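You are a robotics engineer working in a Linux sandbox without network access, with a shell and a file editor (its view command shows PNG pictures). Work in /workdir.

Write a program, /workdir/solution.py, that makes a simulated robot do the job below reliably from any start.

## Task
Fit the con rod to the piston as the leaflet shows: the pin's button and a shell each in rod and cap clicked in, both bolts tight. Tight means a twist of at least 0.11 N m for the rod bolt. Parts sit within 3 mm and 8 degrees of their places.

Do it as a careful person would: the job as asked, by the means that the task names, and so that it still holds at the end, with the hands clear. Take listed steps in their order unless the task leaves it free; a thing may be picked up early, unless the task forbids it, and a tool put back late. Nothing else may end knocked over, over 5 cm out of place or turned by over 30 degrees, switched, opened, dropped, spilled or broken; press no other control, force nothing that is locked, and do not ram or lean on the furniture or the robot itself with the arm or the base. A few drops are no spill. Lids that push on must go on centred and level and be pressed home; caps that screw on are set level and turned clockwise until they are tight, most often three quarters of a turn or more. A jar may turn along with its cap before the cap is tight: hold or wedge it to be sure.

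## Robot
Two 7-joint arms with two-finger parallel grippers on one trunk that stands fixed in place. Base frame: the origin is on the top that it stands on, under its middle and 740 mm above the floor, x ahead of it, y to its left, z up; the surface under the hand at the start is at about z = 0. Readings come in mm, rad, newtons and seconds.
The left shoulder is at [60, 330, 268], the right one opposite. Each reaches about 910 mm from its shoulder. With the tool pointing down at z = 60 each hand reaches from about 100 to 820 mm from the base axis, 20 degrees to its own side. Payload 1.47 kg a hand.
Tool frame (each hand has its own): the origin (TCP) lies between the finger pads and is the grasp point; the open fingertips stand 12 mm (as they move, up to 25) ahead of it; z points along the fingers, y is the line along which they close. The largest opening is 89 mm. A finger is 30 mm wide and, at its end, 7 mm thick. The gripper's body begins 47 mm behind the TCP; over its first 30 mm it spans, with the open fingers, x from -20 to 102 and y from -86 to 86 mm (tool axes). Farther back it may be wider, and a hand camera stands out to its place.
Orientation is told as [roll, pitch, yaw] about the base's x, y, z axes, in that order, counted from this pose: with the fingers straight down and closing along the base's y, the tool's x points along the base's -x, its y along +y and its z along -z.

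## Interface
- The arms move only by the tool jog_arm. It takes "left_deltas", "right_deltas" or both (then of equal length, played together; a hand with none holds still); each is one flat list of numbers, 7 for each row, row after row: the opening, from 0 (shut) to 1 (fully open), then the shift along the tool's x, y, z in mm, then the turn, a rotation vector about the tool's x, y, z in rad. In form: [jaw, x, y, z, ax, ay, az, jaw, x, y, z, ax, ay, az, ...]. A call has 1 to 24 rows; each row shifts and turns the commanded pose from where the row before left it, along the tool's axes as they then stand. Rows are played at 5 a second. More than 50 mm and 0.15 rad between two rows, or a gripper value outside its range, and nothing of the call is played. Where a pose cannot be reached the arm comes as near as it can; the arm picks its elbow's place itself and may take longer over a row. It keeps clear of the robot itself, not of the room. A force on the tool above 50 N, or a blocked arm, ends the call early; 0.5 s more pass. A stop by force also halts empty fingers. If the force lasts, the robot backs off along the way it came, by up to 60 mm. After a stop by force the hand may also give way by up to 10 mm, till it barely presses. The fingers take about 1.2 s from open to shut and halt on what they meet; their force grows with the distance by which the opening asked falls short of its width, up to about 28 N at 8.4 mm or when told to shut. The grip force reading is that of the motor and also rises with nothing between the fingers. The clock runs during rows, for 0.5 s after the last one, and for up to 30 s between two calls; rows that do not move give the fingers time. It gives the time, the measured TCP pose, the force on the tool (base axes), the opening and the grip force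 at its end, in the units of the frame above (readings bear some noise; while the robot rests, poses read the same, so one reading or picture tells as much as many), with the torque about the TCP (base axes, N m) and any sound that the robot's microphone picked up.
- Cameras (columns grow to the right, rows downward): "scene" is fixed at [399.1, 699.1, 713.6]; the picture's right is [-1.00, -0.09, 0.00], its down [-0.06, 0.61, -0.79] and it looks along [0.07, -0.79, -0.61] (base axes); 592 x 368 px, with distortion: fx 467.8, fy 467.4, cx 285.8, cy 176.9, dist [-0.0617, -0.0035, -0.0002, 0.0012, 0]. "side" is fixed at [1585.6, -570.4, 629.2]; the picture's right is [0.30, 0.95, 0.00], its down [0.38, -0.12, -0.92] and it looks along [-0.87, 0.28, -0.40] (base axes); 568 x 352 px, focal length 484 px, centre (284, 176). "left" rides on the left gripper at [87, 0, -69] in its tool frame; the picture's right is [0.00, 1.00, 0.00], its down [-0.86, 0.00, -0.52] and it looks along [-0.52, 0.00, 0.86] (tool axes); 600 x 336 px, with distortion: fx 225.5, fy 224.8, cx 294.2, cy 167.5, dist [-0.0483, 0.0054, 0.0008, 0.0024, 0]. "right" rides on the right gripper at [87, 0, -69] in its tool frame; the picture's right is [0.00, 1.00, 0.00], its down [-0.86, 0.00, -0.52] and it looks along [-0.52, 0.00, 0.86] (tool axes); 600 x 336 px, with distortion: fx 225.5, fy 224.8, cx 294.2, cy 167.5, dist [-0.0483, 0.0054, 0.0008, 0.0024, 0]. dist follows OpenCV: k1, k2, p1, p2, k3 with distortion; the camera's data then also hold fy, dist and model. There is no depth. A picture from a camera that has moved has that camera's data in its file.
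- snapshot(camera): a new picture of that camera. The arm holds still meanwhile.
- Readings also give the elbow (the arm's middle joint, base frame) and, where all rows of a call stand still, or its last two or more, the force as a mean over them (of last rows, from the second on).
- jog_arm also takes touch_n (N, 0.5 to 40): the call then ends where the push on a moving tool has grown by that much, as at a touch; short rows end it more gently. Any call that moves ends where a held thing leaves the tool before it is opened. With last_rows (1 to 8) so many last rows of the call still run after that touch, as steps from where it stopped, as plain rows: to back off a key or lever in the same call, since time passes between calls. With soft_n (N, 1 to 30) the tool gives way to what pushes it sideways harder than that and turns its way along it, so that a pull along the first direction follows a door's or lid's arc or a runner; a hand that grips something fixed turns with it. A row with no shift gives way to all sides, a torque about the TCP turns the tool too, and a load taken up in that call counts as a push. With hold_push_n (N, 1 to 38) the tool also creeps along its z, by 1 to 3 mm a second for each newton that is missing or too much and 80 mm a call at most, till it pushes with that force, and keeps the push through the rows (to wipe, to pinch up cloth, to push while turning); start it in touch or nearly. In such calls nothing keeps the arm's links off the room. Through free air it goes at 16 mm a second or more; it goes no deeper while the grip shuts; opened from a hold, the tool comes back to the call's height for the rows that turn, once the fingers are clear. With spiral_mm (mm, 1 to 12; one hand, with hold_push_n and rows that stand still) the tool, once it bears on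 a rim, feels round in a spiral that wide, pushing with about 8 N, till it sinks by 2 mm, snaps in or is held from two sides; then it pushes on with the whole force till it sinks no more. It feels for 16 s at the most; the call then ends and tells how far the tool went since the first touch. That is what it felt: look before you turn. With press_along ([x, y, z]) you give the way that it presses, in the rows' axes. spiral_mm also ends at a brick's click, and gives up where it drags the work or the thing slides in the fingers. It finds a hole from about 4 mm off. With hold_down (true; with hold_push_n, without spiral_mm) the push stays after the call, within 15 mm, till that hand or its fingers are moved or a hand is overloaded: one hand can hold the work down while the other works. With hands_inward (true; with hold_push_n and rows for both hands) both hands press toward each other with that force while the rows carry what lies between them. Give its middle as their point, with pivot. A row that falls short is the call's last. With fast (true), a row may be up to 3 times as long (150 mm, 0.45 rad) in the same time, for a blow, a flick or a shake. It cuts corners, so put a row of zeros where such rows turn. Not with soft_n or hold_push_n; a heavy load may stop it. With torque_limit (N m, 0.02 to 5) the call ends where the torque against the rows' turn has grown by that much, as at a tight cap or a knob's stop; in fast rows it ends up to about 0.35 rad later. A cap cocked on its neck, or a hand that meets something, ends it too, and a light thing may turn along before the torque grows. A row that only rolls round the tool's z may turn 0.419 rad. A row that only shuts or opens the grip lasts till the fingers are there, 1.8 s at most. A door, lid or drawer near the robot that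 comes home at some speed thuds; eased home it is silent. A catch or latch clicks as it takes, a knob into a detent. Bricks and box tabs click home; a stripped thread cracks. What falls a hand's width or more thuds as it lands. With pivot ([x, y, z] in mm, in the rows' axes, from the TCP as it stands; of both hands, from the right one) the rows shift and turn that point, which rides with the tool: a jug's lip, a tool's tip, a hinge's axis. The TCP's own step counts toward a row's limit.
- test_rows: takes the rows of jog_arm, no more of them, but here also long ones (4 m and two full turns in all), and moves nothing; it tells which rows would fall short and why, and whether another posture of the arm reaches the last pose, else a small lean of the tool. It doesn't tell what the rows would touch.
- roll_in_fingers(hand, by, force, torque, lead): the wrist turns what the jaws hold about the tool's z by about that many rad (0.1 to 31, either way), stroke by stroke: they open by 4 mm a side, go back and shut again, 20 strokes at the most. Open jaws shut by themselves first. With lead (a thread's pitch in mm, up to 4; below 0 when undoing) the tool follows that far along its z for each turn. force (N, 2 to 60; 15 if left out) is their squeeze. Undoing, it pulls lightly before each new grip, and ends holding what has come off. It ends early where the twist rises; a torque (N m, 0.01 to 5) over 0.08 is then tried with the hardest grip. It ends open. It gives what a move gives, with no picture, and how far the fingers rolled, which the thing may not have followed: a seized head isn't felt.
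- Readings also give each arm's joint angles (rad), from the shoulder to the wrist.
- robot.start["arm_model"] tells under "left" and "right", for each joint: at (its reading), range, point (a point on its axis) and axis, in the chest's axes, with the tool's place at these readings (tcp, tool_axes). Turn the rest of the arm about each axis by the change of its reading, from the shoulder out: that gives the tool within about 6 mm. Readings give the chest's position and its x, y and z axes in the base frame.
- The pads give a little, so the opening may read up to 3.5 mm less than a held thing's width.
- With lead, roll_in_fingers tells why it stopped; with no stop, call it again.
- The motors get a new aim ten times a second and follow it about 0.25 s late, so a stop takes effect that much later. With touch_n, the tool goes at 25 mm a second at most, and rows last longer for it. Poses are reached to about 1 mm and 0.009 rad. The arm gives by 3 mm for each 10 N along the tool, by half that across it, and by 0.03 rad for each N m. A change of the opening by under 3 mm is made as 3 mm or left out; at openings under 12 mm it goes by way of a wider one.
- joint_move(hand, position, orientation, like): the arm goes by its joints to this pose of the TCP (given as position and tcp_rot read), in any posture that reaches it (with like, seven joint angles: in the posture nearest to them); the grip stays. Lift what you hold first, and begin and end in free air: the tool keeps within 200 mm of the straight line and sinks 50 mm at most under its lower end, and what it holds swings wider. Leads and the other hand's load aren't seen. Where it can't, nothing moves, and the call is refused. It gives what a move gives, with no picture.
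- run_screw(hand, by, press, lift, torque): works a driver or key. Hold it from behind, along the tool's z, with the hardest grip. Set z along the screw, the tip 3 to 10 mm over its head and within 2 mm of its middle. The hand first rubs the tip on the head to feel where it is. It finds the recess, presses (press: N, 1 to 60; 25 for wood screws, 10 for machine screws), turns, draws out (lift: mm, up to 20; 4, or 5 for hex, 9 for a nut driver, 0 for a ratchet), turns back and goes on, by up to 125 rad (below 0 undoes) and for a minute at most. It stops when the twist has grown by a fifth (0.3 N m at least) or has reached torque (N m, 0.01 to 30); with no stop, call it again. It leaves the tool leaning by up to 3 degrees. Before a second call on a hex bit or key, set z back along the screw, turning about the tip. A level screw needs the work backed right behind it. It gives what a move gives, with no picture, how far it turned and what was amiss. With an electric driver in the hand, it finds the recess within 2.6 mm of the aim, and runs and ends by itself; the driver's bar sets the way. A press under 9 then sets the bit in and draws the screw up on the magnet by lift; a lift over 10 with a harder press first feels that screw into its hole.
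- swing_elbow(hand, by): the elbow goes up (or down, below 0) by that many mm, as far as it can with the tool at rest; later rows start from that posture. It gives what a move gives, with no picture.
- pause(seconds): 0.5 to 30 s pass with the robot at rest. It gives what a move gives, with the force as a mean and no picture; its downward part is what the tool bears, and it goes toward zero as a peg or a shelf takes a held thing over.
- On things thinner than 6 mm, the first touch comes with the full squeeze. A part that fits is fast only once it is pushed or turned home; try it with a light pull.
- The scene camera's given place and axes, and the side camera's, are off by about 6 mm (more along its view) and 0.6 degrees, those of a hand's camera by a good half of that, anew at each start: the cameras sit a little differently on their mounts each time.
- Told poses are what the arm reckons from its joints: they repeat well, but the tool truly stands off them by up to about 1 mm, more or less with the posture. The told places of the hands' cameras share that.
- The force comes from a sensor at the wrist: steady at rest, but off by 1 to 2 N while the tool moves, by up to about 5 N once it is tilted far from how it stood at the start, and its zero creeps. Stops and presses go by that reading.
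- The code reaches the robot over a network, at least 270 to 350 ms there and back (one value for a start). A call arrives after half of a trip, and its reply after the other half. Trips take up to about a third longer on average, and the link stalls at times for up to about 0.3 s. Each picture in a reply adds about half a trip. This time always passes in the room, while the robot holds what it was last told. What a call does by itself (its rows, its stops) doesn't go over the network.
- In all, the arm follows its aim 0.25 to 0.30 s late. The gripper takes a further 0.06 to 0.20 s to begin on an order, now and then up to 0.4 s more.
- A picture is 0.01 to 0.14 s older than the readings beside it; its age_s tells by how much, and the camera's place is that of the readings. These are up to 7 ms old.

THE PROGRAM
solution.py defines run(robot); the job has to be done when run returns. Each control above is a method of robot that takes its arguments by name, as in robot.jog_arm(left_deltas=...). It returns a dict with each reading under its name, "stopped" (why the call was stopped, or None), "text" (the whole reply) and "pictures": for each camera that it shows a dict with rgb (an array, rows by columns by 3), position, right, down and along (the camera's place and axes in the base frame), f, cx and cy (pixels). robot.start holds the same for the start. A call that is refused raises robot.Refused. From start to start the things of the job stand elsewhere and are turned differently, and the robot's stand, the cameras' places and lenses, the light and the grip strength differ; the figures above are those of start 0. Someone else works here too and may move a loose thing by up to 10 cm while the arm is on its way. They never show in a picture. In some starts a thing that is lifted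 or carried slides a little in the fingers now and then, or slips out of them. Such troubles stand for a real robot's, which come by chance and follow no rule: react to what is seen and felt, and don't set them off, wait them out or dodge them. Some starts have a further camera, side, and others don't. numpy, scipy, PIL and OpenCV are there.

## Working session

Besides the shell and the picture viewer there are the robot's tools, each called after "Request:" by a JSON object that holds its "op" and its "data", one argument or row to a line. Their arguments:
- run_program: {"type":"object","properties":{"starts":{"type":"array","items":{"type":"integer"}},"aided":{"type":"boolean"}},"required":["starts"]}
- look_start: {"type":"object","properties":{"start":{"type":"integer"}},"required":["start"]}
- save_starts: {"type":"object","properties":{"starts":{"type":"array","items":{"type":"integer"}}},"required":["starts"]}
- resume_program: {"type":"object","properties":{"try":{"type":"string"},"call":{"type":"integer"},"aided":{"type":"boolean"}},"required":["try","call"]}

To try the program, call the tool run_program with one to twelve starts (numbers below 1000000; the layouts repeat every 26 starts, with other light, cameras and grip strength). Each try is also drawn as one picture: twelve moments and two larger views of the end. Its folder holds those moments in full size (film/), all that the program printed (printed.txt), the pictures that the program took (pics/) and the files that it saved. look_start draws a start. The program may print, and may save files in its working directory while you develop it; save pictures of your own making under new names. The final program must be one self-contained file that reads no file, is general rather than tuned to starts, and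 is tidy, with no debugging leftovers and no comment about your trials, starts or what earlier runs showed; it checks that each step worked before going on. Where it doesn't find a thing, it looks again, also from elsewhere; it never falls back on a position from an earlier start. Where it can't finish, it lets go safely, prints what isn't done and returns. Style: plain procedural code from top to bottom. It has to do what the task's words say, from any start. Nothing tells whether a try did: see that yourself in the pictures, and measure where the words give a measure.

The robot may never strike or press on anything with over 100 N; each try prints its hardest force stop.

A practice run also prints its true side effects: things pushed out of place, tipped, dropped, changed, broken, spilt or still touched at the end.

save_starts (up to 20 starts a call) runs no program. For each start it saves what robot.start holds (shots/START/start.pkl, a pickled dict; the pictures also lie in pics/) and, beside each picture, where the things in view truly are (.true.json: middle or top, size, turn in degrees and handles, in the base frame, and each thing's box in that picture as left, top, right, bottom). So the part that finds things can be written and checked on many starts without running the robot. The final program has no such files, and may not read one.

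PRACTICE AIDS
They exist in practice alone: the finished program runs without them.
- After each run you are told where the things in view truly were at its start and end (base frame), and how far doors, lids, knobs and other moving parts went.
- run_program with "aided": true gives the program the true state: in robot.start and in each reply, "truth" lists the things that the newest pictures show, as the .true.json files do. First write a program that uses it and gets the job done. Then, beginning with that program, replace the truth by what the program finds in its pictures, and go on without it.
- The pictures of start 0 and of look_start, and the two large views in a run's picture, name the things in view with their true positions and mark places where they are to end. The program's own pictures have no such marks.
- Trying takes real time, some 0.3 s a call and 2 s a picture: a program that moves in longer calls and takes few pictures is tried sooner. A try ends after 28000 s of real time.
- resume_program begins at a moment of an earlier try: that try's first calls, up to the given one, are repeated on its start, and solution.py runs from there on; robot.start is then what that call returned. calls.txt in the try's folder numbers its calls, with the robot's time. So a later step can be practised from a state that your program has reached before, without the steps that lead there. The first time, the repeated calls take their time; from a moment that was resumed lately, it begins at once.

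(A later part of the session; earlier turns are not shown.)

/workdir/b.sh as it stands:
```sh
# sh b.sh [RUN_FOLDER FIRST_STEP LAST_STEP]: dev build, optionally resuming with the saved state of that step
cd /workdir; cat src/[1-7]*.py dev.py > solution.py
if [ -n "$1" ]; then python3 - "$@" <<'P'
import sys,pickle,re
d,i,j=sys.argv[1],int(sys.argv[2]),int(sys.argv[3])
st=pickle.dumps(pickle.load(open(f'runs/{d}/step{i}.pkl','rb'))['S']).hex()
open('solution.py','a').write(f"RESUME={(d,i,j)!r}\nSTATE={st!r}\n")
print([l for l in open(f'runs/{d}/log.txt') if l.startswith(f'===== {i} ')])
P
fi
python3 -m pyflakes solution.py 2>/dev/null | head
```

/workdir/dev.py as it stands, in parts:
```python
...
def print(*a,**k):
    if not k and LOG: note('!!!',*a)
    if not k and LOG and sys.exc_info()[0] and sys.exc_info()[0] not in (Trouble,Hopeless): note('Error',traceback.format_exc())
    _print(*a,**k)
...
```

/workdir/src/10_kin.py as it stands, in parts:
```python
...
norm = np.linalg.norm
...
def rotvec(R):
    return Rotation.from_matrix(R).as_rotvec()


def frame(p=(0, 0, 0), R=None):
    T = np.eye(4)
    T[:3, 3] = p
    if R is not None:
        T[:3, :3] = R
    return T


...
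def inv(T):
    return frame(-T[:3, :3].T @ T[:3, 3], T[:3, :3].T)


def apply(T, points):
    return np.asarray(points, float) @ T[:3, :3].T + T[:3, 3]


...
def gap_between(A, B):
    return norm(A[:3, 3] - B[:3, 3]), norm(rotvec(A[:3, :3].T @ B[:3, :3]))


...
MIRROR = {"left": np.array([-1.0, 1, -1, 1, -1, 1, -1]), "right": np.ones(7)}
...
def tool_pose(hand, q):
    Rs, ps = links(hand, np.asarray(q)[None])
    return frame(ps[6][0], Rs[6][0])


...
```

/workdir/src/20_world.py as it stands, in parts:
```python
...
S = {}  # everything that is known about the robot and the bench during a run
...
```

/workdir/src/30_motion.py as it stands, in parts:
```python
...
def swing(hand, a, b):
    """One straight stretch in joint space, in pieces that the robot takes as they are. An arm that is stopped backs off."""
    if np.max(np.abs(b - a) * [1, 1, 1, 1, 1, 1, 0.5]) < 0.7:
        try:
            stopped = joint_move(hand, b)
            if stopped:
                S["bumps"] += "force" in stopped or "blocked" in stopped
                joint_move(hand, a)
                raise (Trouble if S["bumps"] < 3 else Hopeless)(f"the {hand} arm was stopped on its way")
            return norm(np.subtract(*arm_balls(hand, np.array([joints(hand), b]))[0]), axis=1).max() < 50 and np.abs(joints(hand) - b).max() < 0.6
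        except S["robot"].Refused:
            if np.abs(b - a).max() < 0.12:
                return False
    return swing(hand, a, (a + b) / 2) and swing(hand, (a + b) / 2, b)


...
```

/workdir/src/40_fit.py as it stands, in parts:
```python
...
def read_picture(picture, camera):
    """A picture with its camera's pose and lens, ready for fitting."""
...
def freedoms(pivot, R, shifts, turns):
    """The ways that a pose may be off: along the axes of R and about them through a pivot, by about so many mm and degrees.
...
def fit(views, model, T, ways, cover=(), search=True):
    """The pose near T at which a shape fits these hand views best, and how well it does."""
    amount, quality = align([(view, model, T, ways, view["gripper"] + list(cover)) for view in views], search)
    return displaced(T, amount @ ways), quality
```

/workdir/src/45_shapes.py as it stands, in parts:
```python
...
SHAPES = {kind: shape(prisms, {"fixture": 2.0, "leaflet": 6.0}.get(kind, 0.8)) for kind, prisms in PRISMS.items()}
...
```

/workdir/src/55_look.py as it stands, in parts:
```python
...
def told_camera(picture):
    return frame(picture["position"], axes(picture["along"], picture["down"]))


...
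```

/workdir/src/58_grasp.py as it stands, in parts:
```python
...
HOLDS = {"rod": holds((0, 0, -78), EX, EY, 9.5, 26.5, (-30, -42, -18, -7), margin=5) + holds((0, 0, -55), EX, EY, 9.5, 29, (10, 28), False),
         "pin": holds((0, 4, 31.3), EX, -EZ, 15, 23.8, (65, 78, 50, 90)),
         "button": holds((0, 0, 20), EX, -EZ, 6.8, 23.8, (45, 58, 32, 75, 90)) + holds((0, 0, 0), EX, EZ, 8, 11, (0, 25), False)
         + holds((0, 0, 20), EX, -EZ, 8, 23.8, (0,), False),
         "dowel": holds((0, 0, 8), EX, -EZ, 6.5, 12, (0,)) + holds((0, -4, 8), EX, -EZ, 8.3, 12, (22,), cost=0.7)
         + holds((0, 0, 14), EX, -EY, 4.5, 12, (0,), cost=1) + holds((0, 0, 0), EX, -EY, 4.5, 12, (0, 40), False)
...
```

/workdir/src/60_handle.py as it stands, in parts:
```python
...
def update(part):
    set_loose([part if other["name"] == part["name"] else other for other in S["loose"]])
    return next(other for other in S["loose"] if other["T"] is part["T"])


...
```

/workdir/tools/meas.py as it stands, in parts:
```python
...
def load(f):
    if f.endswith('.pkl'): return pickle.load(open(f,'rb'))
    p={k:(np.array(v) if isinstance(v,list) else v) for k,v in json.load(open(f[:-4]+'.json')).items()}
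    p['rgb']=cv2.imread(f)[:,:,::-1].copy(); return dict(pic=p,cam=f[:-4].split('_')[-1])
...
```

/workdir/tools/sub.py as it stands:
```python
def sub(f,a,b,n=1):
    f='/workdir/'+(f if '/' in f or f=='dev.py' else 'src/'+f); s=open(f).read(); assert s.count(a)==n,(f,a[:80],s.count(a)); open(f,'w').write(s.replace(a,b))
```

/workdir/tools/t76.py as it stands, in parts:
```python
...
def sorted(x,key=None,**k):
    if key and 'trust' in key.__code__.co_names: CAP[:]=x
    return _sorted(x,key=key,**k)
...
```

```bash
cd /workdir && grep -n "BENCH_LOW" src/*.py | head -3; python3 - <<'E'
import json,glob,numpy as np
for run,lo,hi in (('059_start319',440,560),('059_start312',480,660)):
    print(run)
    fs=sorted(glob.glob(f'runs/{run}/pics/*.json'),key=lambda f:int(f.split('/')[-1].split('_')[0]))
    for f in fs:
        n=int(f.split('/')[-1].split('_')[0])
        if lo<=n<=hi:
            d=json.load(open(f)); print(' ',f.split('/')[-1][:-5],np.round(d['position']).astype(int),np.round(d['along'],1),end=';')
    print()
E
```

```text
src/55_look.py:6:BENCH_LOW, BENCH_HIGH = np.array([-660.0, -248.0]), np.array([600.0, 500.0])  # in the fixture's frame
src/57_find.py:34:    bench = np.all((spots > BENCH_LOW) & (spots < BENCH_HIGH), axis=2).astype(np.uint8)
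src/60_handle.py:143:    return max(BENCH_LOW[1] + 170 - apply(inv(S["F"]), spot)[1], 0)
059_start319
  441_left [228 137 160] [ 0.4 -0.9  0.1];  456_right [355 -28 300] [-0.  0. -1.];  464_left [497 -27 299] [-0.  0. -1.];  471_right [ 480 -410  300] [-0.  0. -1.];  478_right [ 621 -409  300] [ 0.  0. -1.];  484_right [466 -85 300] [-0.  0. -1.];  491_left [312  70 299] [-0.  0. -1.];  497_right [ 347 -474  322] [-0.   0.6 -0.8];  503_right [191 -50 300] [-0. -0. -1.];  508_right [ 623 -240  300] [ 0.  0. -1.];  515_left [191 191 300] [-0. -0. -1.];  523_right [ 501 -361  300] [-0.  0. -1.];  529_right [ 226 -325  300] [ 0.  0. -1.];  534_left [ 71  71 300] [-0. -0. -1.];  537_left [262  21 321] [-0.5 -0.5 -0.8];  546_right [ 382 -481  300] [-0.  0. -1.];  554_right [220 -51 322] [-0.6  0.  -0.8];  560_right [ 777 -395  300] [-0.  0. -1.];
059_start312
  485_right [ 426 -255  321] [-0.6 -0.  -0.8];  490_left [238 142 299] [-0. -0. -1.];  492_left [120  21 300] [-0.  0. -1.];  494_left [190  91 321] [-0.5 -0.5 -0.8];  497_left [120 -10 321] [-0.   0.6 -0.8];  502_left [-271  140  321] [ 0.6  0.  -0.8];  505_left [-391   20  320] [ 0.6  0.  -0.8];  518_right [ 690 -461  240] [ 0. -0. -1.];  528_right [ 600 -462  276] [ 0.6 -0.  -0.8];  533_right [ 687 -351  240] [-0.  0. -1.];  537_right [ 828 -350  240] [-0. -0. -1.];  544_right [ 611 -460  276] [ 0.6 -0.  -0.8];  549_right [ 722 -581  240] [ 0. -0. -1.];  551_right [ 707 -326  240] [ 0.  0. -1.];  553_right [ 587 -447  240] [-0. -0. -1.];  556_right [ 602 -470  276] [-0.  -0.6 -0.8];  559_right [ 699 -567  276] [-0.6 -0.  -0.8];  562_right [ 552 -170  240] [-0. -0. -1.];  568_right [ 431 -290  240] [ 0. -0. -1.];  572_right [ 543 -411  276] [-0.6 -0.  -0.8];  576_right [395 -15 240] [-0.  0. -1.];  582_right [ 276 -135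  240] [ 0. -0. -1.];  589_right [ 388 -255  275] [-0.6  0.  -0.8];  594_left [239 142 240] [-0.  0. -1.];  596_left [120  22 239] [-0. -0. -1.];  598_left [163  65 276] [-0.5 -0.5 -0.8];  613_left [-291  -80  216] [ 0.4  0.4 -0.8];  617_left [-295  258  321] [ 0.  -0.6 -0.8];  619_left [-346  179  321] [ 0.5 -0.5 -0.8];  638_right [ 113 -109  222] [-0.5  0.1 -0.8];  660_left [-238   93  322] [ 0.5 -0.5 -0.8];
```

View /workdir/runs/059_start319/film.png

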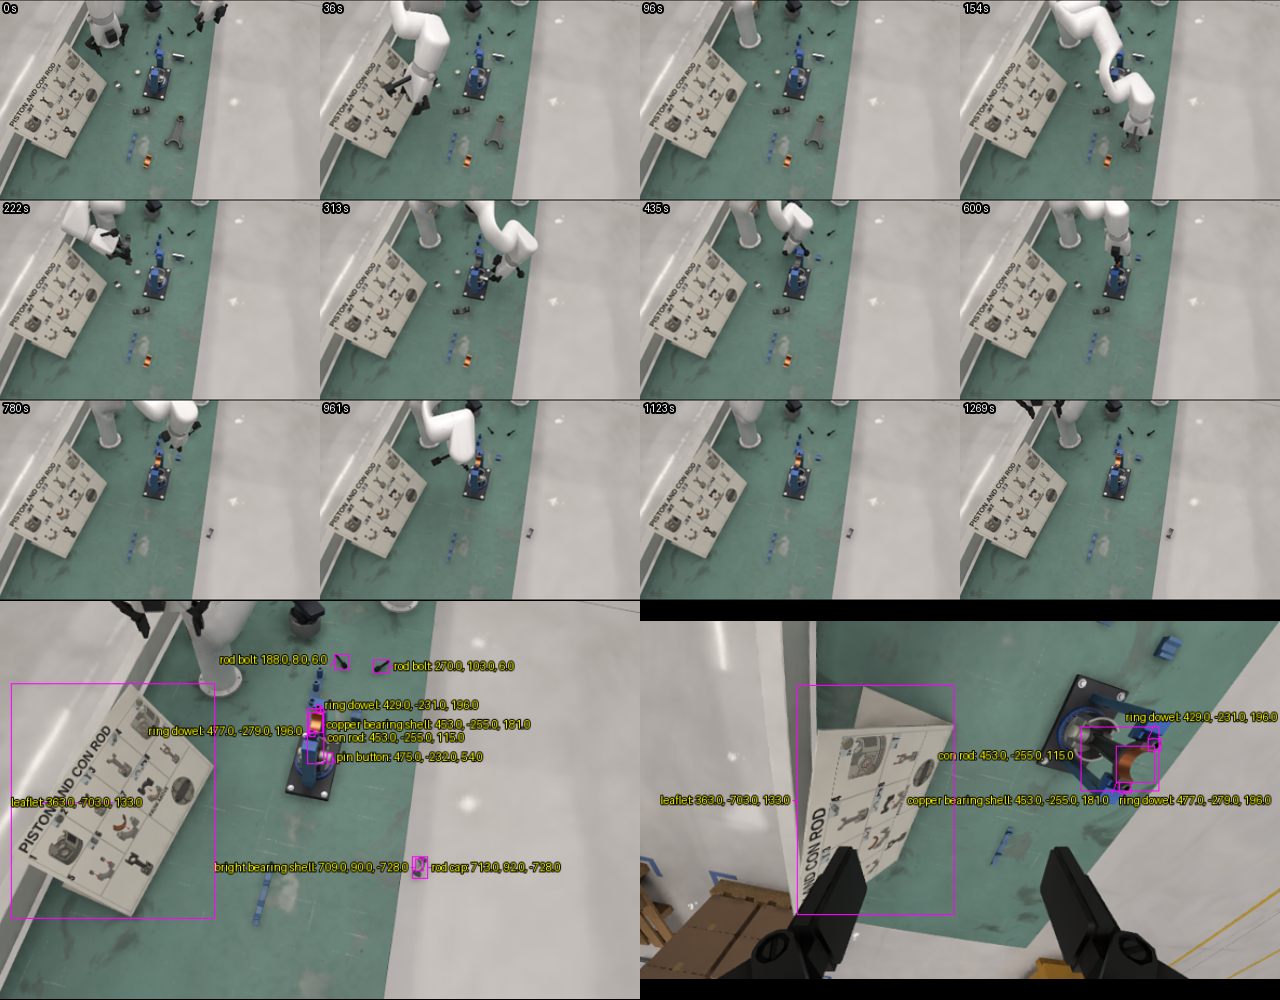

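```bash
cd /workdir && cat > tools/falls.py <<'E'
import glob,re,pickle,numpy as np,sys
np.set_printoptions(precision=0,suppress=True)
rows=[]
for f in sorted(glob.glob('runs/0[3-9][0-9]_*/log.txt')):
    L=open(f).read().split('\n')
    if not any(l.startswith('===== 0 ') for l in L) and 'all' not in sys.argv: continue
    try: F=pickle.load(open(f.replace('log.txt','end.pkl'),'rb'))['S']['F']
    except Exception: continue
    Fi=np.linalg.inv(F); toF=lambda p:Fi[:3,:3]@p+Fi[:3,3]
    for i,l in enumerate(L):
        m=re.search(r'!!!.*the ((?:\w+ shell|lined cap|\w+)) has left the fingers',l)
        if not m: continue
        k=m.group(1); mv=[x for x in L[:i] if re.match(r'\d+ (joint|jog_a)',x)]
        if 'TEST DROP' in mv[-1]: continue
        hand=mv[-1].split()[2]; mv=[x for x in mv if x.split()[2]==hand]
        pos=lambda x:np.array(re.search(r'\[([-\d. ]+)\] f',x).group(1).split(),float)
        a,b=toF(pos(mv[-2])),toF(pos(mv[-1]))
        nxt=next((x for x in L[i:] if x.startswith('  # identify '+k) or x.startswith('=====')),'')
        mm=re.search(r'\[([-\d. ]+)\]',nxt) if 'identify' in nxt else None
        c=toF(np.array(mm.group(1).split(),float)) if mm else None
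        rows.append((k,f[5:17],mv[-1].split()[1],a,b,c))
for k,r,t,a,b,c in sorted(rows,key=lambda r:(r[0],r[4][2])):
    print(f'{k:12s}',r[:3]+r[9:],t[:3],'at',b.round().astype(int).tolist(),'step',(b-a).round().astype(int).tolist(),'-> lost' if c is None else ('went %s %d'%((c-b)[:2].round().astype(int).tolist(),np.linalg.norm((c-b)[:2]))))
print(len(rows))
E
python3 tools/falls.py
```

```text
bolt         04012/ jog at [130, 102, 71] step [0, 0, 40] went [-15, 26] 29
bolt         039105 jog at [33, -91, 77] step [-1, 1, 49] went [214, -94] 233
bolt         046161 jog at [170, 115, 80] step [0, 0, 48] went [-30, 4] 30
bolt         046177 jog at [150, 47, 81] step [0, 0, 50] went [-134, -242] 276
bolt         060312 jog at [163, -31, 86] step [-1, -1, 56] went [-192, -88] 211
bolt         039122 jog at [327, -44, 90] step [0, 1, 58] went [17, -64] 66
bolt         046164 joi at [0, -137, 94] step [-59, 51, -6] went [308, 329] 450
bolt         04010/ jog at [29, -117, 94] step [-1, 1, 63] went [-24, 1] 24
bolt         048182 jog at [-14, -108, 99] step [0, 0, 68] went [166, 90] 189
bolt         03719/ joi at [142, 201, 100] step [0, 1, 0] went [96, -79] 124
bolt         048182 joi at [-122, -127, 111] step [-84, -33, 13] went [-13, -12] 17
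bolt         048205 joi at [274, 38, 119] step [-41, 31, 20] went [-29, -108] 111
bolt         0315/l joi at [214, -29, 176] step [-72, 0, 35] went [15, -10] 17
bolt         051264 joi at [204, 10, 197] step [-113, 13, 97] went [86, -43] 96
bolt         0315/l joi at [213, -95, 206] step [-48, 0, 27] went [86, 45] 97
bright shell 0412/l jog at [-272, 7, 88] step [0, 0, 59] went [-28, -15] 31
bright shell 03713/ jog at [20, -121, 96] step [0, 0, 69] went [38, -7] 38
bright shell 046177 joi at [-405, 26, 100] step [109, 123, 5] went [-16, -19] 25
bright shell 039105 joi at [-147, -90, 111] step [-67, 97, 15] went [-9, -5] 10
bright shell 0412/l joi at [-209, -83, 118] step [89, -75, 22] went [2, 8] 7
button       060317 jog at [133, -28, 42] step [-14, -36, -24] went [-9, 52] 53
button       055311 jog at [141, -25, 65] step [0, 0, 28] went [2, -2] 2
button       055299 joi at [2, -112, 67] step [-80, 45, -41] went [-33, 6] 33
button       04010/ jog at [-15, -78, 84] step [0, 1, 45] went [31, 3] 31
button       060318 joi at [-176, -5, 100] step [26, -106, 4] went [-25, 125] 127
button       039122 joi at [-83, -115, 134] step [42, -91, 25] went [32, 14] 34
copper shell 039122 jog at [276, -140, 68] step [0, 0, 39] went [1, 0] 1
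copper shell 0315/l joi at [-40, 9, 316] step [124, -143, 178] went [-41, 139] 144
dowel        046177 jog at [251, 144, 52] step [-1, 0, -88] went [-10, 9] 13
dowel        0317/l jog at [162, -157, 72] step [0, 0, 38] went [10, 252] 252
dowel        046178 joi at [83, -166, 109] step [-107, 38, 7] went [58, 67] 89
dowel        04010/ joi at [19, 196, 126] step [-23, -41, 22] went [14, 21] 25
dowel        046161 joi at [183, -67, 128] step [-107, -30, 26] went [37, -33] 49
dowel        048186 joi at [-241, 2, 294] step [-124, -191, 189] went [-17, 19] 25
lined cap    048203 jog at [-147, 117, 89] step [0, -1, 47] went [25, -10] 27
lined cap    060312 jog at [-355, -147, 94] step [-1, 0, 50] went [-39, 1] 38
lined cap    048203 jog at [-144, 133, 103] step [0, 0, 62] went [24, -27] 36
lined cap    049228 jog at [-61, -122, 106] step [0, 0, 64] went [-52, 9] 52
lined cap    060318 joi at [-268, 205, 119] step [-10, -5, 10] went [32, -7] 33
lined cap    03719/ joi at [-52, 110, 120] step [12, 6, 14] went [-5, -14] 14
lined cap    048185 joi at [-316, 161, 130] step [8, 7, 12] went [-22, 29] 36
lined cap    0413/l joi at [212, -16, 228] step [-48, 9, 34] went [68, -8] 68
lined cap    051271 joi at [-209, 28, 245] step [-10, -64, 66] went [-96, 52] 109
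pin          04117/ jog at [190, -149, 65] step [0, 1, 24] went [-10, 35] 36
pin          0421/l jog at [179, -119, 65] step [0, 0, 28] went [0, 38] 38
pin          0418/l jog at [141, -136, 67] step [-47, 6, 4] went [9, 49] 49
pin          048186 jog at [73, -131, 69] step [-106, -12, 4] went [-3, 8] 8
pin          03713/ joi at [81, -139, 120] step [-97, -19, 15] went [-32, -105] 109
pin          03318/ joi at [15, -128, 126] step [-95, 15, -8] -> lost
pin          03319/ joi at [437, 18, 144] step [-10, -37, -38] went [-118, 58] 131
rod          0431/l jog at [-199, -51, 62] step [0, 0, 31] went [2, 0] 2
rod          0435/l jog at [-268, -123, 81] step [0, 0, 50] went [0, -2] 2
rod          03315/ jog at [-149, -88, 83] step [0, 1, 54] went [-2, 1] 1
rod          046177 jog at [-250, -173, 85] step [0, 0, 55] went [7, -2] 6
rod          04325/ jog at [-226, -77, 88] step [0, 0, 58] went [2, 1] 1
rod          060319 jog at [-177, -170, 94] step [0, 0, 63] went [0, 4] 4
rod          03321/ joi at [-286, -111, 105] step [-41, 59, 7] went [41, -46] 61
rod          039128 joi at [-136, -103, 125] step [117, -30, 26] went [-13, 39] 40
rod          046175 jog at [0, 70, 160] step [1, -37, 0] -> lost
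rod          0404/l jog at [1, -109, 167] step [1, -4, 2] went [-45, 21] 49
rod          0406/l joi at [-8, 67, 168] step [-8, 37, 10] -> lost
rod          051275 joi at [3, 353, 171] step [-34, 76, -117] went [37, 31] 48
rod          04225/ joi at [-237, -41, 228] step [-20, 108, 113] went [-4, 3] 5
rod          03323/ joi at [-129, 68, 230] step [66, 50, -48] went [-12, -48] 49
rod          049228 joi at [-7, 98, 260] step [56, 15, -1] went [-8, 76] 76
rod          0403/l joi at [-7, -88, 282] step [-100, 93, 139] went [87, -97] 130
66
```

```bash
cd /workdir && grep -n pause runs/059_start312/calls.txt runs/059_start319/calls.txt; python3 - <<'E'
import json,glob,numpy as np
for run,lo,hi in (('059_start319',400,442),('059_start312',395,486)):
    print(run)
    fs=sorted(glob.glob(f'runs/{run}/pics/*.json'),key=lambda f:int(f.split('/')[-1].split('_')[0]))
    for f in fs:
        n=int(f.split('/')[-1].split('_')[0])
        if lo<=n<=hi:
            d=json.load(open(f)); print(' ',f.split('/')[-1][:-5],np.round(d['position']).astype(int),np.round(d['along'],1),end=';')
    print()
E
sed -n '385,412p' runs/059_start319/calls.txt | tr '\n' ';'; echo; sed -n '385,420p' runs/059_start312/calls.txt | tr '\n' ';'
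```

```text
runs/059_start312/calls.txt:57:57 129.7 s pause
runs/059_start312/calls.txt:78:78 167.2 s pause
runs/059_start312/calls.txt:364:364 724.7 s pause
runs/059_start319/calls.txt:57:57 121.3 s pause
runs/059_start319/calls.txt:397:397 763.9 s pause
059_start319
  412_right [344 -59 227] [-0.5  0.8 -0.3];  414_right [348 -84 226] [-0.5  0.8 -0.3];  426_left [230 210 176] [ 0.4 -0.9  0.1];  428_left [230 171 168] [ 0.4 -0.9  0.1];  441_left [228 137 160] [ 0.4 -0.9  0.1];
059_start312
  395_right [ 800 -384  223] [-0.4  0.3 -0.9];  397_right [ 804 -384  163] [-0.4  0.3 -0.9];  402_right [ 803 -384  181] [-0.4  0.3 -0.9];  417_right [ 691 -462  300] [ 0.  0. -1.];  421_right [ 831 -462  300] [ 0.  0. -1.];  426_right [ 686 -352  300] [-0.  0. -1.];  431_right [ 827 -350  300] [ 0. -0. -1.];  434_right [ 842 -460  300] [ 0.  0. -1.];  437_right [ 722 -580  300] [-0. -0. -1.];  439_right [ 707 -325  300] [ 0. -0. -1.];  442_right [ 587 -446  301] [ 0. -0. -1.];  446_right [ 601 -431  322] [ 0.  -0.6 -0.8];  449_right [ 466 -567  299] [ 0.  0. -1.];  452_right [ 551 -172  300] [ 0. -0. -1.];  459_right [ 432 -291  301] [-0.  0. -1.];  465_right [ 312 -411  300] [-0.  0. -1.];  472_right [396 -15 300] [ 0. -0. -1.];  478_right [ 276 -135  300] [ 0. -0. -1.];  485_right [ 426 -255  321] [-0.6 -0.  -0.8];
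385 741.4 s jog_arm;386 743.5 s jog_arm;387 745.0 s joint_move;388 746.5 s joint_move;389 748.8 s joint_move;390 751.1 s joint_move;391 753.4 s joint_move;392 755.7 s joint_move;393 756.0 s snapshot;394 758.2 s joint_move;395 760.0 s joint_move;396 762.0 s joint_move;397 763.9 s pause;398 766.1 s joint_move;399 768.6 s joint_move;400 771.0 s joint_move;401 772.8 s joint_move;402 775.4 s joint_move;403 778.0 s joint_move;404 780.5 s joint_move;405 783.0 s joint_move;406 785.3 s jog_arm;407 785.7 s snapshot;408 788.8 s joint_move;409 791.3 s joint_move;410 793.9 s joint_move;411 796.3 s joint_move;412 799.0 s joint_move;
385 761.6 s joint_move;386 761.9 s snapshot;387 764.8 s joint_move;388 766.1 s joint_move;389 766.5 s snapshot;390 768.9 s joint_move;391 769.2 s snapshot;392 771.8 s joint_move;393 773.4 s joint_move;394 773.7 s snapshot;395 776.3 s joint_move;396 778.7 s joint_move;397 780.2 s joint_move;398 780.4 s snapshot;399 782.5 s joint_move;400 784.0 s joint_move;401 784.3 s snapshot;402 787.0 s joint_move;403 788.5 s joint_move;404 788.9 s snapshot;405 790.7 s joint_move;406 793.8 s joint_move;407 796.0 s joint_move;408 798.2 s joint_move;409 800.4 s joint_move;410 801.6 s joint_move;411 802.0 s snapshot;412 805.1 s joint_move;413 807.4 s joint_move;414 810.0 s joint_move;415 812.4 s joint_move;416 812.7 s snapshot;417 814.5 s joint_move;418 816.9 s joint_move;419 819.3 s joint_move;420 821.7 s joint_move;
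```

View /workdir/runs/059_start312/film.png

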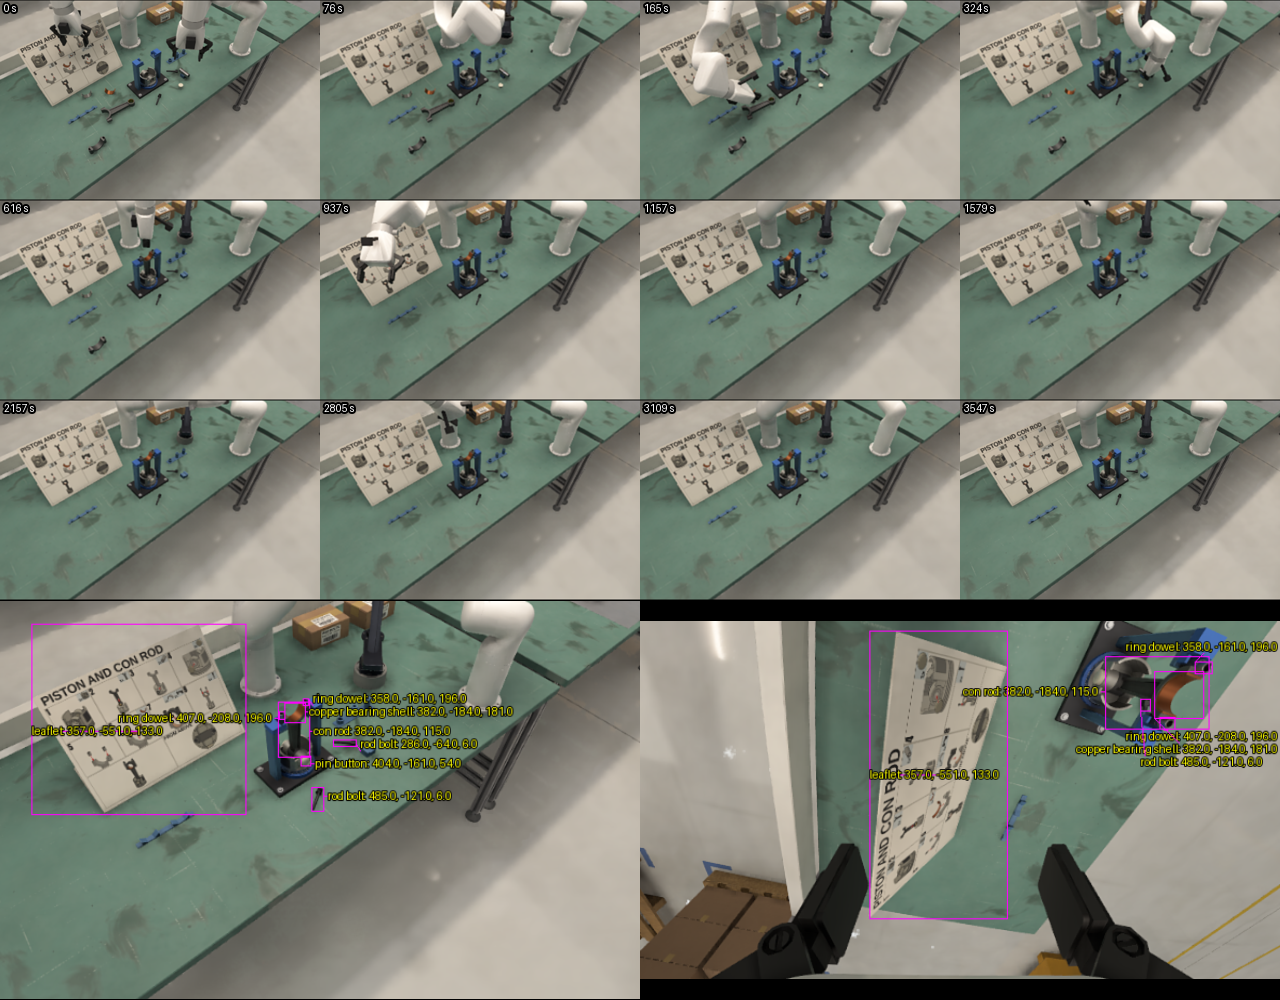

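```bash
cd /workdir && sed -n '350,366p' runs/059_start312/calls.txt | tr '\n' ';'; cat > solution.py <<'E'
def run(robot):
    s=robot.start
    print({k:s[k] for k in s if 'position' in k and 'chest' not in k or 'tcp_rot' in k or 'gap' in k}, s.get('stopped'))
    print([l for l in s['text'].split('\n') if 'heard' in l])
E
```

```text
350 697.4 s jog_arm;351 697.6 s snapshot;352 699.8 s jog_arm;353 703.2 s jog_arm;354 705.0 s jog_arm;355 707.3 s jog_arm;356 707.6 s snapshot;357 711.8 s joint_move;358 713.8 s joint_move;359 715.8 s joint_move;360 717.1 s joint_move;361 718.7 s joint_move;362 721.0 s joint_move;363 722.9 s joint_move;364 724.7 s pause;365 726.8 s joint_move;366 729.1 s joint_move;
```

Request:
{"op": "resume_program", "data": {
  "try": "059_start312",
  "call": 363,
  "aided": true
}}

```text
start 312: the program ran to its end; ended at 723 s after 0 calls; force stops 0; side effects: pr cap on the floor; pr lower on the floor; picture: runs/061_start312/film.png
truly, at the start (base frame, mm): con rod middle [558.0, -296.0, 12.0], turned 38.0 degrees; gudgeon pin middle [312.0, 0.0, 26.0], turned 135.0 degrees; rod cap middle [756.0, -351.0, 17.0], turned 142.0 degrees; ring dowel middle [98.0, 160.0, 8.0], turned 62.0 degrees; pin button middle [392.0, -16.0, 10.0], turned -61.0 degrees; copper bearing shell middle [462.0, -362.0, 13.0], turned 91.0 degrees; bright bearing shell middle [493.0, -473.0, 13.0], turned 122.0 degrees; rod bolt middle [286.0, -64.0, 6.0], turned -26.0 degrees; rod bolt middle [485.0, -121.0, 6.0], turned 53.0 degrees; leaflet middle [357.0, -551.0, 133.0], turned 137.0 degrees; slipper piston middle [382.0, -184.0, 45.0], turned 135.0 degrees
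truly, at the end (base frame, mm): con rod middle [382.0, -184.0, 115.0], turned -44.0 degrees; gudgeon pin middle [382.0, -184.0, 53.0], turned 136.0 degrees; rod cap middle [1069.0, -379.0, -710.0], turned 175.0 degrees; ring dowel middle [358.0, -161.0, 196.0], turned -111.0 degrees; ring dowel middle [407.0, -208.0, 196.0], turned 19.0 degrees; pin button middle [404.0, -161.0, 54.0], turned -43.0 degrees; copper bearing shell middle [382.0, -184.0, 181.0], turned 137.0 degrees; bright bearing shell middle [1068.0, -380.0, -714.0], turned -5.0 degrees; rod bolt middle [286.0, -64.0, 6.0], turned -26.0 degrees; rod bolt middle [485.0, -121.0, 6.0], turned 53.0 degrees; leaflet middle [357.0, -551.0, 133.0], turned 137.0 degrees
{'left_position': [190.1, 554.7, 437.5], 'left_tcp_rot': [0.0, 0.003, 1.044], 'left_finger_gap': 88.7, 'right_position': [721.9, -464.2, 159.5], 'right_tcp_rot': [0.372, 0.977, -2.824], 'right_finger_gap': 0.0} stopped (right hand): the held thing left the tool; the commanded pose is now the measured one
['heard: thud']
```

Request:
{"op": "resume_program", "data": {
  "try": "059_start319",
  "call": 396,
  "aided": true
}}

```text
start 319: the program ran to its end; ended at 762 s after 0 calls; force stops 0; side effects: pr cap on the floor; pr lower on the floor; picture: runs/062_start319/film.png
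truly, at the start (base frame, mm): con rod middle [726.0, -318.0, 12.0], turned 41.0 degrees; gudgeon pin middle [382.0, -71.0, 26.0], turned 135.0 degrees; rod cap middle [550.0, -409.0, 17.0], turned 70.0 degrees; ring dowel middle [262.0, -200.0, 8.0], turned 0.0 degrees; ring dowel middle [448.0, -29.0, 8.0], turned -77.0 degrees; pin button middle [349.0, -311.0, 10.0], turned 3.0 degrees; copper bearing shell middle [772.0, -511.0, 13.0], turned -52.0 degrees; bright bearing shell middle [363.0, -436.0, 13.0], turned 3.0 degrees; rod bolt middle [270.0, 103.0, 6.0], turned 36.0 degrees; rod bolt middle [188.0, 8.0, 6.0], turned -122.0 degrees; slipper piston middle [453.0, -255.0, 45.0], turned 135.0 degrees; leaflet middle [363.0, -703.0, 133.0], turned 127.0 degrees
truly, at the end (base frame, mm): con rod middle [453.0, -255.0, 115.0], turned 135.0 degrees; gudgeon pin middle [452.0, -255.0, 53.0], turned 135.0 degrees; rod cap middle [779.0, 47.0, -590.0], turned 22.0 degrees; ring dowel middle [477.0, -279.0, 196.0], turned 69.0 degrees; ring dowel middle [429.0, -231.0, 196.0], turned -95.0 degrees; pin button middle [475.0, -232.0, 54.0], turned -45.0 degrees; copper bearing shell middle [453.0, -255.0, 181.0], turned -44.0 degrees; bright bearing shell middle [778.0, 50.0, -593.0], turned 21.0 degrees; rod bolt middle [270.0, 103.0, 6.0], turned 36.0 degrees; rod bolt middle [188.0, 8.0, 6.0], turned -122.0 degrees; slipper piston middle [452.0, -255.0, 45.0], turned 135.0 degrees; leaflet middle [363.0, -703.0, 133.0], turned 127.0 degrees
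{'left_position': [412.7, -15.2, 171.5], 'left_tcp_rot': [-0.424, -0.592, 0.026], 'left_finger_gap': 0.0, 'right_position': [285.8, -460.2, 438.4], 'right_tcp_rot': [0.002, 0.002, -0.525], 'right_finger_gap': 31.7} stopped (left hand): the held thing left the tool; the commanded pose is now the measured one
['heard: thud']
```

```bash
cd /workdir && sh b.sh && cat > t94.py <<'E'
import glob
exec(open('solution.py').read().split('# ---------------- development')[0])
np.set_printoptions(precision=2,suppress=True,linewidth=170)
out=[]
for r in glob.glob('runs/060_*')+glob.glob('runs/055_*'):
    t={int(l.split()[0]):float(l.split()[1]) for l in open(r+'/calls.txt') if l[0].isdigit()}
    J=[l.split() for l in open(r+'/jm.txt')]
    for a,b in zip(J,J[1:]):
        if int(b[0])==int(a[0])+1 and a[1]==b[1] and int(b[0]) in t:
            qa,qb=(np.array(x[9:16],float)*MIRROR[x[1]] for x in (a,b))
            d=norm(tool_pose(a[1],qa)[:3,3]-tool_pose(a[1],qb)[:3,3])
            out.append((np.abs(qa-qb).max(),d,t[int(b[0])]-t[int(a[0])],np.abs(qa-qb)[:4].max()))
o=np.array(out); print(len(o))
for lo,hi in ((0,.05),(.05,.1),(.1,.2),(.2,.3),(.3,.4),(.4,.5),(.5,.6),(.6,.7),(.7,1),(1,1.5)):
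    m=o[(o[:,0]>=lo)&(o[:,0]<hi)]
    if len(m): print(lo,hi,len(m),'dist',np.percentile(m[:,1],(10,50,90)),'dur',np.percentile(m[:,2],(5,25,50)))
m=o[(o[:,0]>.35)&(o[:,0]<.5)]
for lo,hi in ((0,80),(80,140),(140,200),(200,400)):
    k=m[(m[:,1]>=lo)&(m[:,1]<hi)]; print(lo,hi,len(k),np.percentile(k[:,2],(5,25,50)) if len(k) else '')
E
python3 t94.py
```

```text
3986
0 0.05 13 dist [ 0.51 14.76 20.37] dur [1.1 1.1 1.1]
0.05 0.1 19 dist [17.82 20.3  42.87] dur [1.1 1.1 1.2]
0.1 0.2 129 dist [ 57.33  60.21 106.68] dur [1.2 1.2 1.3]
0.2 0.3 149 dist [ 59.36 105.87 162.24] dur [1.3 1.3 1.4]
0.3 0.4 704 dist [ 59.61 120.1  206.24] dur [1.4 1.5 1.5]
0.4 0.5 708 dist [ 65.11 128.64 231.22] dur [1.5 1.5 1.6]
0.5 0.6 514 dist [ 66.16 149.5  300.2 ] dur [1.6 1.7 1.7]
0.6 0.7 432 dist [ 60.54 175.57 331.31] dur [1.7 1.8 1.8]
0.7 1 785 dist [ 26.42 100.21 212.35] dur [1.9 1.9 2. ]
1 1.5 530 dist [ 30.33 118.89 226.78] dur [2.2 2.3 2.4]
0 80 242 [1.4 1.5 1.5]
80 140 503 [1.4 1.5 1.5]
140 200 332 [1.4 1.5 1.6]
200 400 165 [1.4 1.5 1.6]
```

```bash
cd /workdir && cat > /tmp/e.py <<'E'
exec(open('tools/sub.py').read())
sub('30_motion.py','''    """One straight stretch in joint space, in pieces that the robot takes as they are. An arm that is stopped backs off."""
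    if np.max(np.abs(b - a) * [1, 1, 1, 1, 1, 1, 0.5]) < 0.7:
''','''    """One straight stretch in joint space, in pieces that the robot takes as they are. An arm that is stopped backs off.

    A part is carried in short pieces, which go slowly, so that it is not thrown if it slips."""
    gentle = hand not in S["held"] or gap_between(tool_pose(hand, a), tool_pose(hand, b))[0] < 65
    if gentle and np.max(np.abs(b - a) * [1, 1, 1, 1, 1, 1, 0.5]) < 0.7:
''')
E
python3 /tmp/e.py; sh b.sh; cat > t95.py <<'E'
import pickle,sys,json,glob
exec(open('solution.py').read().split('# ---------------- development')[0])
np.set_printoptions(precision=1,suppress=True,linewidth=170)
run_,ref=sys.argv[1:3]
d=pickle.load(open(f'runs/{ref}/step8.pkl','rb')); S.update(d['S']); S['reply']=d['reply']
def vec(T): return np.r_[T[:3,3],np.degrees(rotvec(T[:3,:3]))]
for n in sys.argv[3:]:
    p=json.load(open(f'runs/{run_}/pics/{n}_right.json')); p['rgb']=cv2.imread(f'runs/{run_}/pics/{n}_right.png')[:,:,::-1]
    tool=told_camera(p)@inv(S['told mount']['right'])
    v=read_picture(p,tool@S['mount']['right'])
    print(n,'tool',tool[:3,3],'z',np.round(tool[:3,2]*100),'x',np.round(tool[:3,0]*100))
    res=[]
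    for h in HOLDS['bright shell'][:6]:
        T,q=fit([v],SHAPES['bright shell'],tool@h['part'],freedoms(apply(tool,h['pad']),tool[:3,:3],(3,0.3,3),(0.7,4,0.7)))
        res.append((q,T))
    q,T=max(res,key=lambda r:r[0]); print('   held fit %.2f'%q,'in tool',vec(inv(tool)@T@inv(HOLDS['bright shell'][0]['part'])@frame(HOLDS['bright shell'][0]['part'][:3,3]))-np.r_[HOLDS['bright shell'][0]['part'][:3,3],0,0,0],'axis',np.round(100*T[:3,2]),T[:3,3])
E
python3 t95.py 059_start317 060_start317 433 438 440 454 456 465 474 483 492 500; python3 t95.py 059_start318 060_start318 577 579 588 599 609 618
```

```text
433 tool [ 539.8 -164.3   77.7] z [   0.    0. -100.] x [-76.  65.   0.]
577 tool [295.   41.9  96. ] z [  -0.   -0. -100.] x [-50.  87.  -0.]Traceback (most recent call last):
  File "/workdir/t95.py", line 14, in <module>
    T,q=fit([v],SHAPES['bright shell'],tool@h['part'],freedoms(apply(tool,h['pad']),tool[:3,:3],(3,0.3,3),(0.7,4,0.7)))
        ~~~^^^^^^^^^^^^^^^^^^^^^^^^^^^^^^^^^^^^^^^^^^^^^^^^^^^^^^^^^^^^^^^^^^^^^^^^^^^^^^^^^^^^^^^^^^^^^^^^^^^^^^^^^^^^
  File "<string>", line 903, in fit
KeyError: 'gripper'
Traceback (most recent call last):
  File "/workdir/t95.py", line 14, in <module>
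    T,q=fit([v],SHAPES['bright shell'],tool@h['part'],freedoms(apply(tool,h['pad']),tool[:3,:3],(3,0.3,3),(0.7,4,0.7)))
        ~~~^^^^^^^^^^^^^^^^^^^^^^^^^^^^^^^^^^^^^^^^^^^^^^^^^^^^^^^^^^^^^^^^^^^^^^^^^^^^^^^^^^^^^^^^^^^^^^^^^^^^^^^^^^^^
  File "<string>", line 903, in fit
KeyError: 'gripper'
```

```bash
cd /workdir && grep -n "def gripper_prisms" -A12 src/*.py | cut -c1-190; sed -i "s/    v=read_picture(p,tool@S\['mount'\]\['right'\])/    v=read_picture(p,tool@S['mount']['right']); S['reply'].update(right_position=tool[:3,3],right_tcp_rot=euler(tool),right_finger_gap=21); v['gripper']=gripper_prisms('right')/" t95.py; python3 t95.py 059_start317 060_start317 433 438 440 454 456 465 474 483 492 500; python3 t95.py 059_start318 060_start318 577 579 588 599 609 618
```

```text
src/55_look.py:13:def gripper_prisms(hand):
src/55_look.py-14-    gap = reading(hand, "finger_gap")
src/55_look.py-15-    return placed(pose(hand), finger_prisms(gap) + knuckle_prisms(gap))
src/55_look.py-16-
src/55_look.py-17-
src/55_look.py-18-def hand_view(hand, picture):
src/55_look.py-19-    view = read_picture(picture, pose(hand) @ S["mount"][hand])
src/55_look.py-20-    gap = reading(hand, "finger_gap")
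src/55_look.py-21-    gripper = gripper_prisms(hand) + (gripper_prisms(OTHER[hand]) if gap_between(*map(pose, HANDS))[0] < 200 else [])
src/55_look.py-22-    view.update(hand=hand, tool=pose(hand), gap=gap, gripper=gripper, arms=np.concatenate([whole_arm(OTHER[hand]), whole_arm(hand)[np.flatnonzero(LINK < 5)]]))
src/55_look.py-23-    return view
src/55_look.py-24-
src/55_look.py-25-
433 tool [ 539.8 -164.3   77.7] z [   0.    0. -100.] x [-76.  65.   0.]
   held fit 0.34 in tool [   0.5   -0.     1.1  -22.2   -0.1 -178.6] axis [ 18. -16.  97.] [ 539.4 -164.    74.2]
438 tool [ 540.  -164.7   95.5] z [  -1.    0. -100.] x [-76.  65.   1.]
   held fit 0.72 in tool [ -1.    0.    0.6 -18.6   0.1 178.8] axis [-15.  13.  98.] [ 540.7 -165.4   92.6]
440 tool [ 539.5 -165.1  120.1] z [  -1.    0. -100.] x [-76.  65.   1.]
   held fit 0.76 in tool [ -1.    0.    0.5 -18.5   0.2 178.8] axis [-15.  13.  98.] [ 540.3 -165.7  117.2]
454 tool [ 274.1 -282.2  196. ] z [  0. -52. -86.] x [  0. -86.  52.]
   held fit 0.60 in tool [ -0.7   0.1   0.3 -18.1  -0.  178.8] axis [-0. 33. 94.] [ 274.1 -283.1  193.5]
456 tool [ 346.5 -320.7   72. ] z [  -5.    0. -100.] x [-99.  12.   5.]
   held fit 0.56 in tool [  0.1   0.1   1.5 -26.4   0.2 177.8] axis [-24.   3.  97.] [ 346.2 -320.6   68.2]
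465 tool [ 346.  -320.8  110.9] z [  -0.    0. -100.] x [-99.  13.   0.]
   held fit 0.23 in tool [-1.4  0.1  1.2  0.1 14.8  0.2] axis [25. -4. 97.] [ 347.4 -320.9  107.3]
474 tool [ 360.1 -323.2  123.2] z [  -0.    0. -100.] x [-99.  13.   0.]
   held fit 0.21 in tool [-1.4  0.2  1.2  0.1 14.6  0.2] axis [25. -4. 97.] [ 361.5 -323.2  119.6]
483 tool [ 334.7 -319.2  125.4] z [  -0.    0. -100.] x [-99.  12.   0.]
   held fit 0.22 in tool [-1.3  0.1  1.   0.1 14.7  0.2] axis [25. -3. 97.] [ 335.9 -319.2  122. ]
492 tool [ 348.5 -321.4  105.4] z [  -0.   -0. -100.] x [-99.  13.   0.]
   held fit 0.18 in tool [  -1.5    0.2    1.2  -22.5    0.  -178.3] axis [25. -3. 97.] [ 350.  -321.4  101.8]
500 tool [ 348.4 -321.3  105.4] z [   0.   -0. -100.] x [-99.  13.  -0.]
   held fit 0.19 in tool [  -1.6    0.2    1.2  -22.5    0.1 -178.3] axis [24. -3. 97.] [ 349.9 -321.4  101.9]
577 tool [295.   41.9  96. ] z [  -0.   -0. -100.] x [-50.  87.  -0.]
   held fit 0.68 in tool [  -1.3   -0.     2.3   18.    -0.1 -179.1] axis [-10.  17.  98.] [295.6  40.7  91.3]
579 tool [295.1  42.1 121.4] z [  -0.   -0. -100.] x [-50.  87.  -0.]
   held fit 0.68 in tool [ -1.4  -0.    2.4  -0.1 -11.6   0.1] axis [-10.  18.  98.] [295.8  40.8 116.6]
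588 tool [ 505.  -599.7   70.6] z [  -0.   -0. -100.] x [ 78. -63.  -0.]
   held fit 0.66 in tool [ -2.1  -0.    3.  -19.1   0.3 178.9] axis [ 17. -13.  98.] [ 503.4 -598.4   65.3]
599 tool [ 507.3 -600.7  108.9] z [  -1.   -0. -100.] x [ 78. -63.  -0.]
   held fit 0.20 in tool [  1.9   0.   -0.9   0.  -27.2  -0. ] axis [ 36. -29.  89.] [ 508.8 -601.9  107.5]
609 tool [ 516.3 -607.7  122.2] z [   0.   -0. -100.] x [ 78. -62.   0.]
   held fit 0.21 in tool [   3.    -0.    -1.3   44.7   -0.  -174.3] axis [ 38. -30.  88.] [ 518.7 -609.6  121.1]
618 tool [ 499.8 -594.3  122. ] z [  -1.   -0. -100.] x [ 78. -62.  -0.]
   held fit 0.16 in tool [  -0.4    0.1   -0.1  -17.4    0.1 -178.9] axis [-15.  12.  98.] [ 499.5 -594.1  119.8]
```

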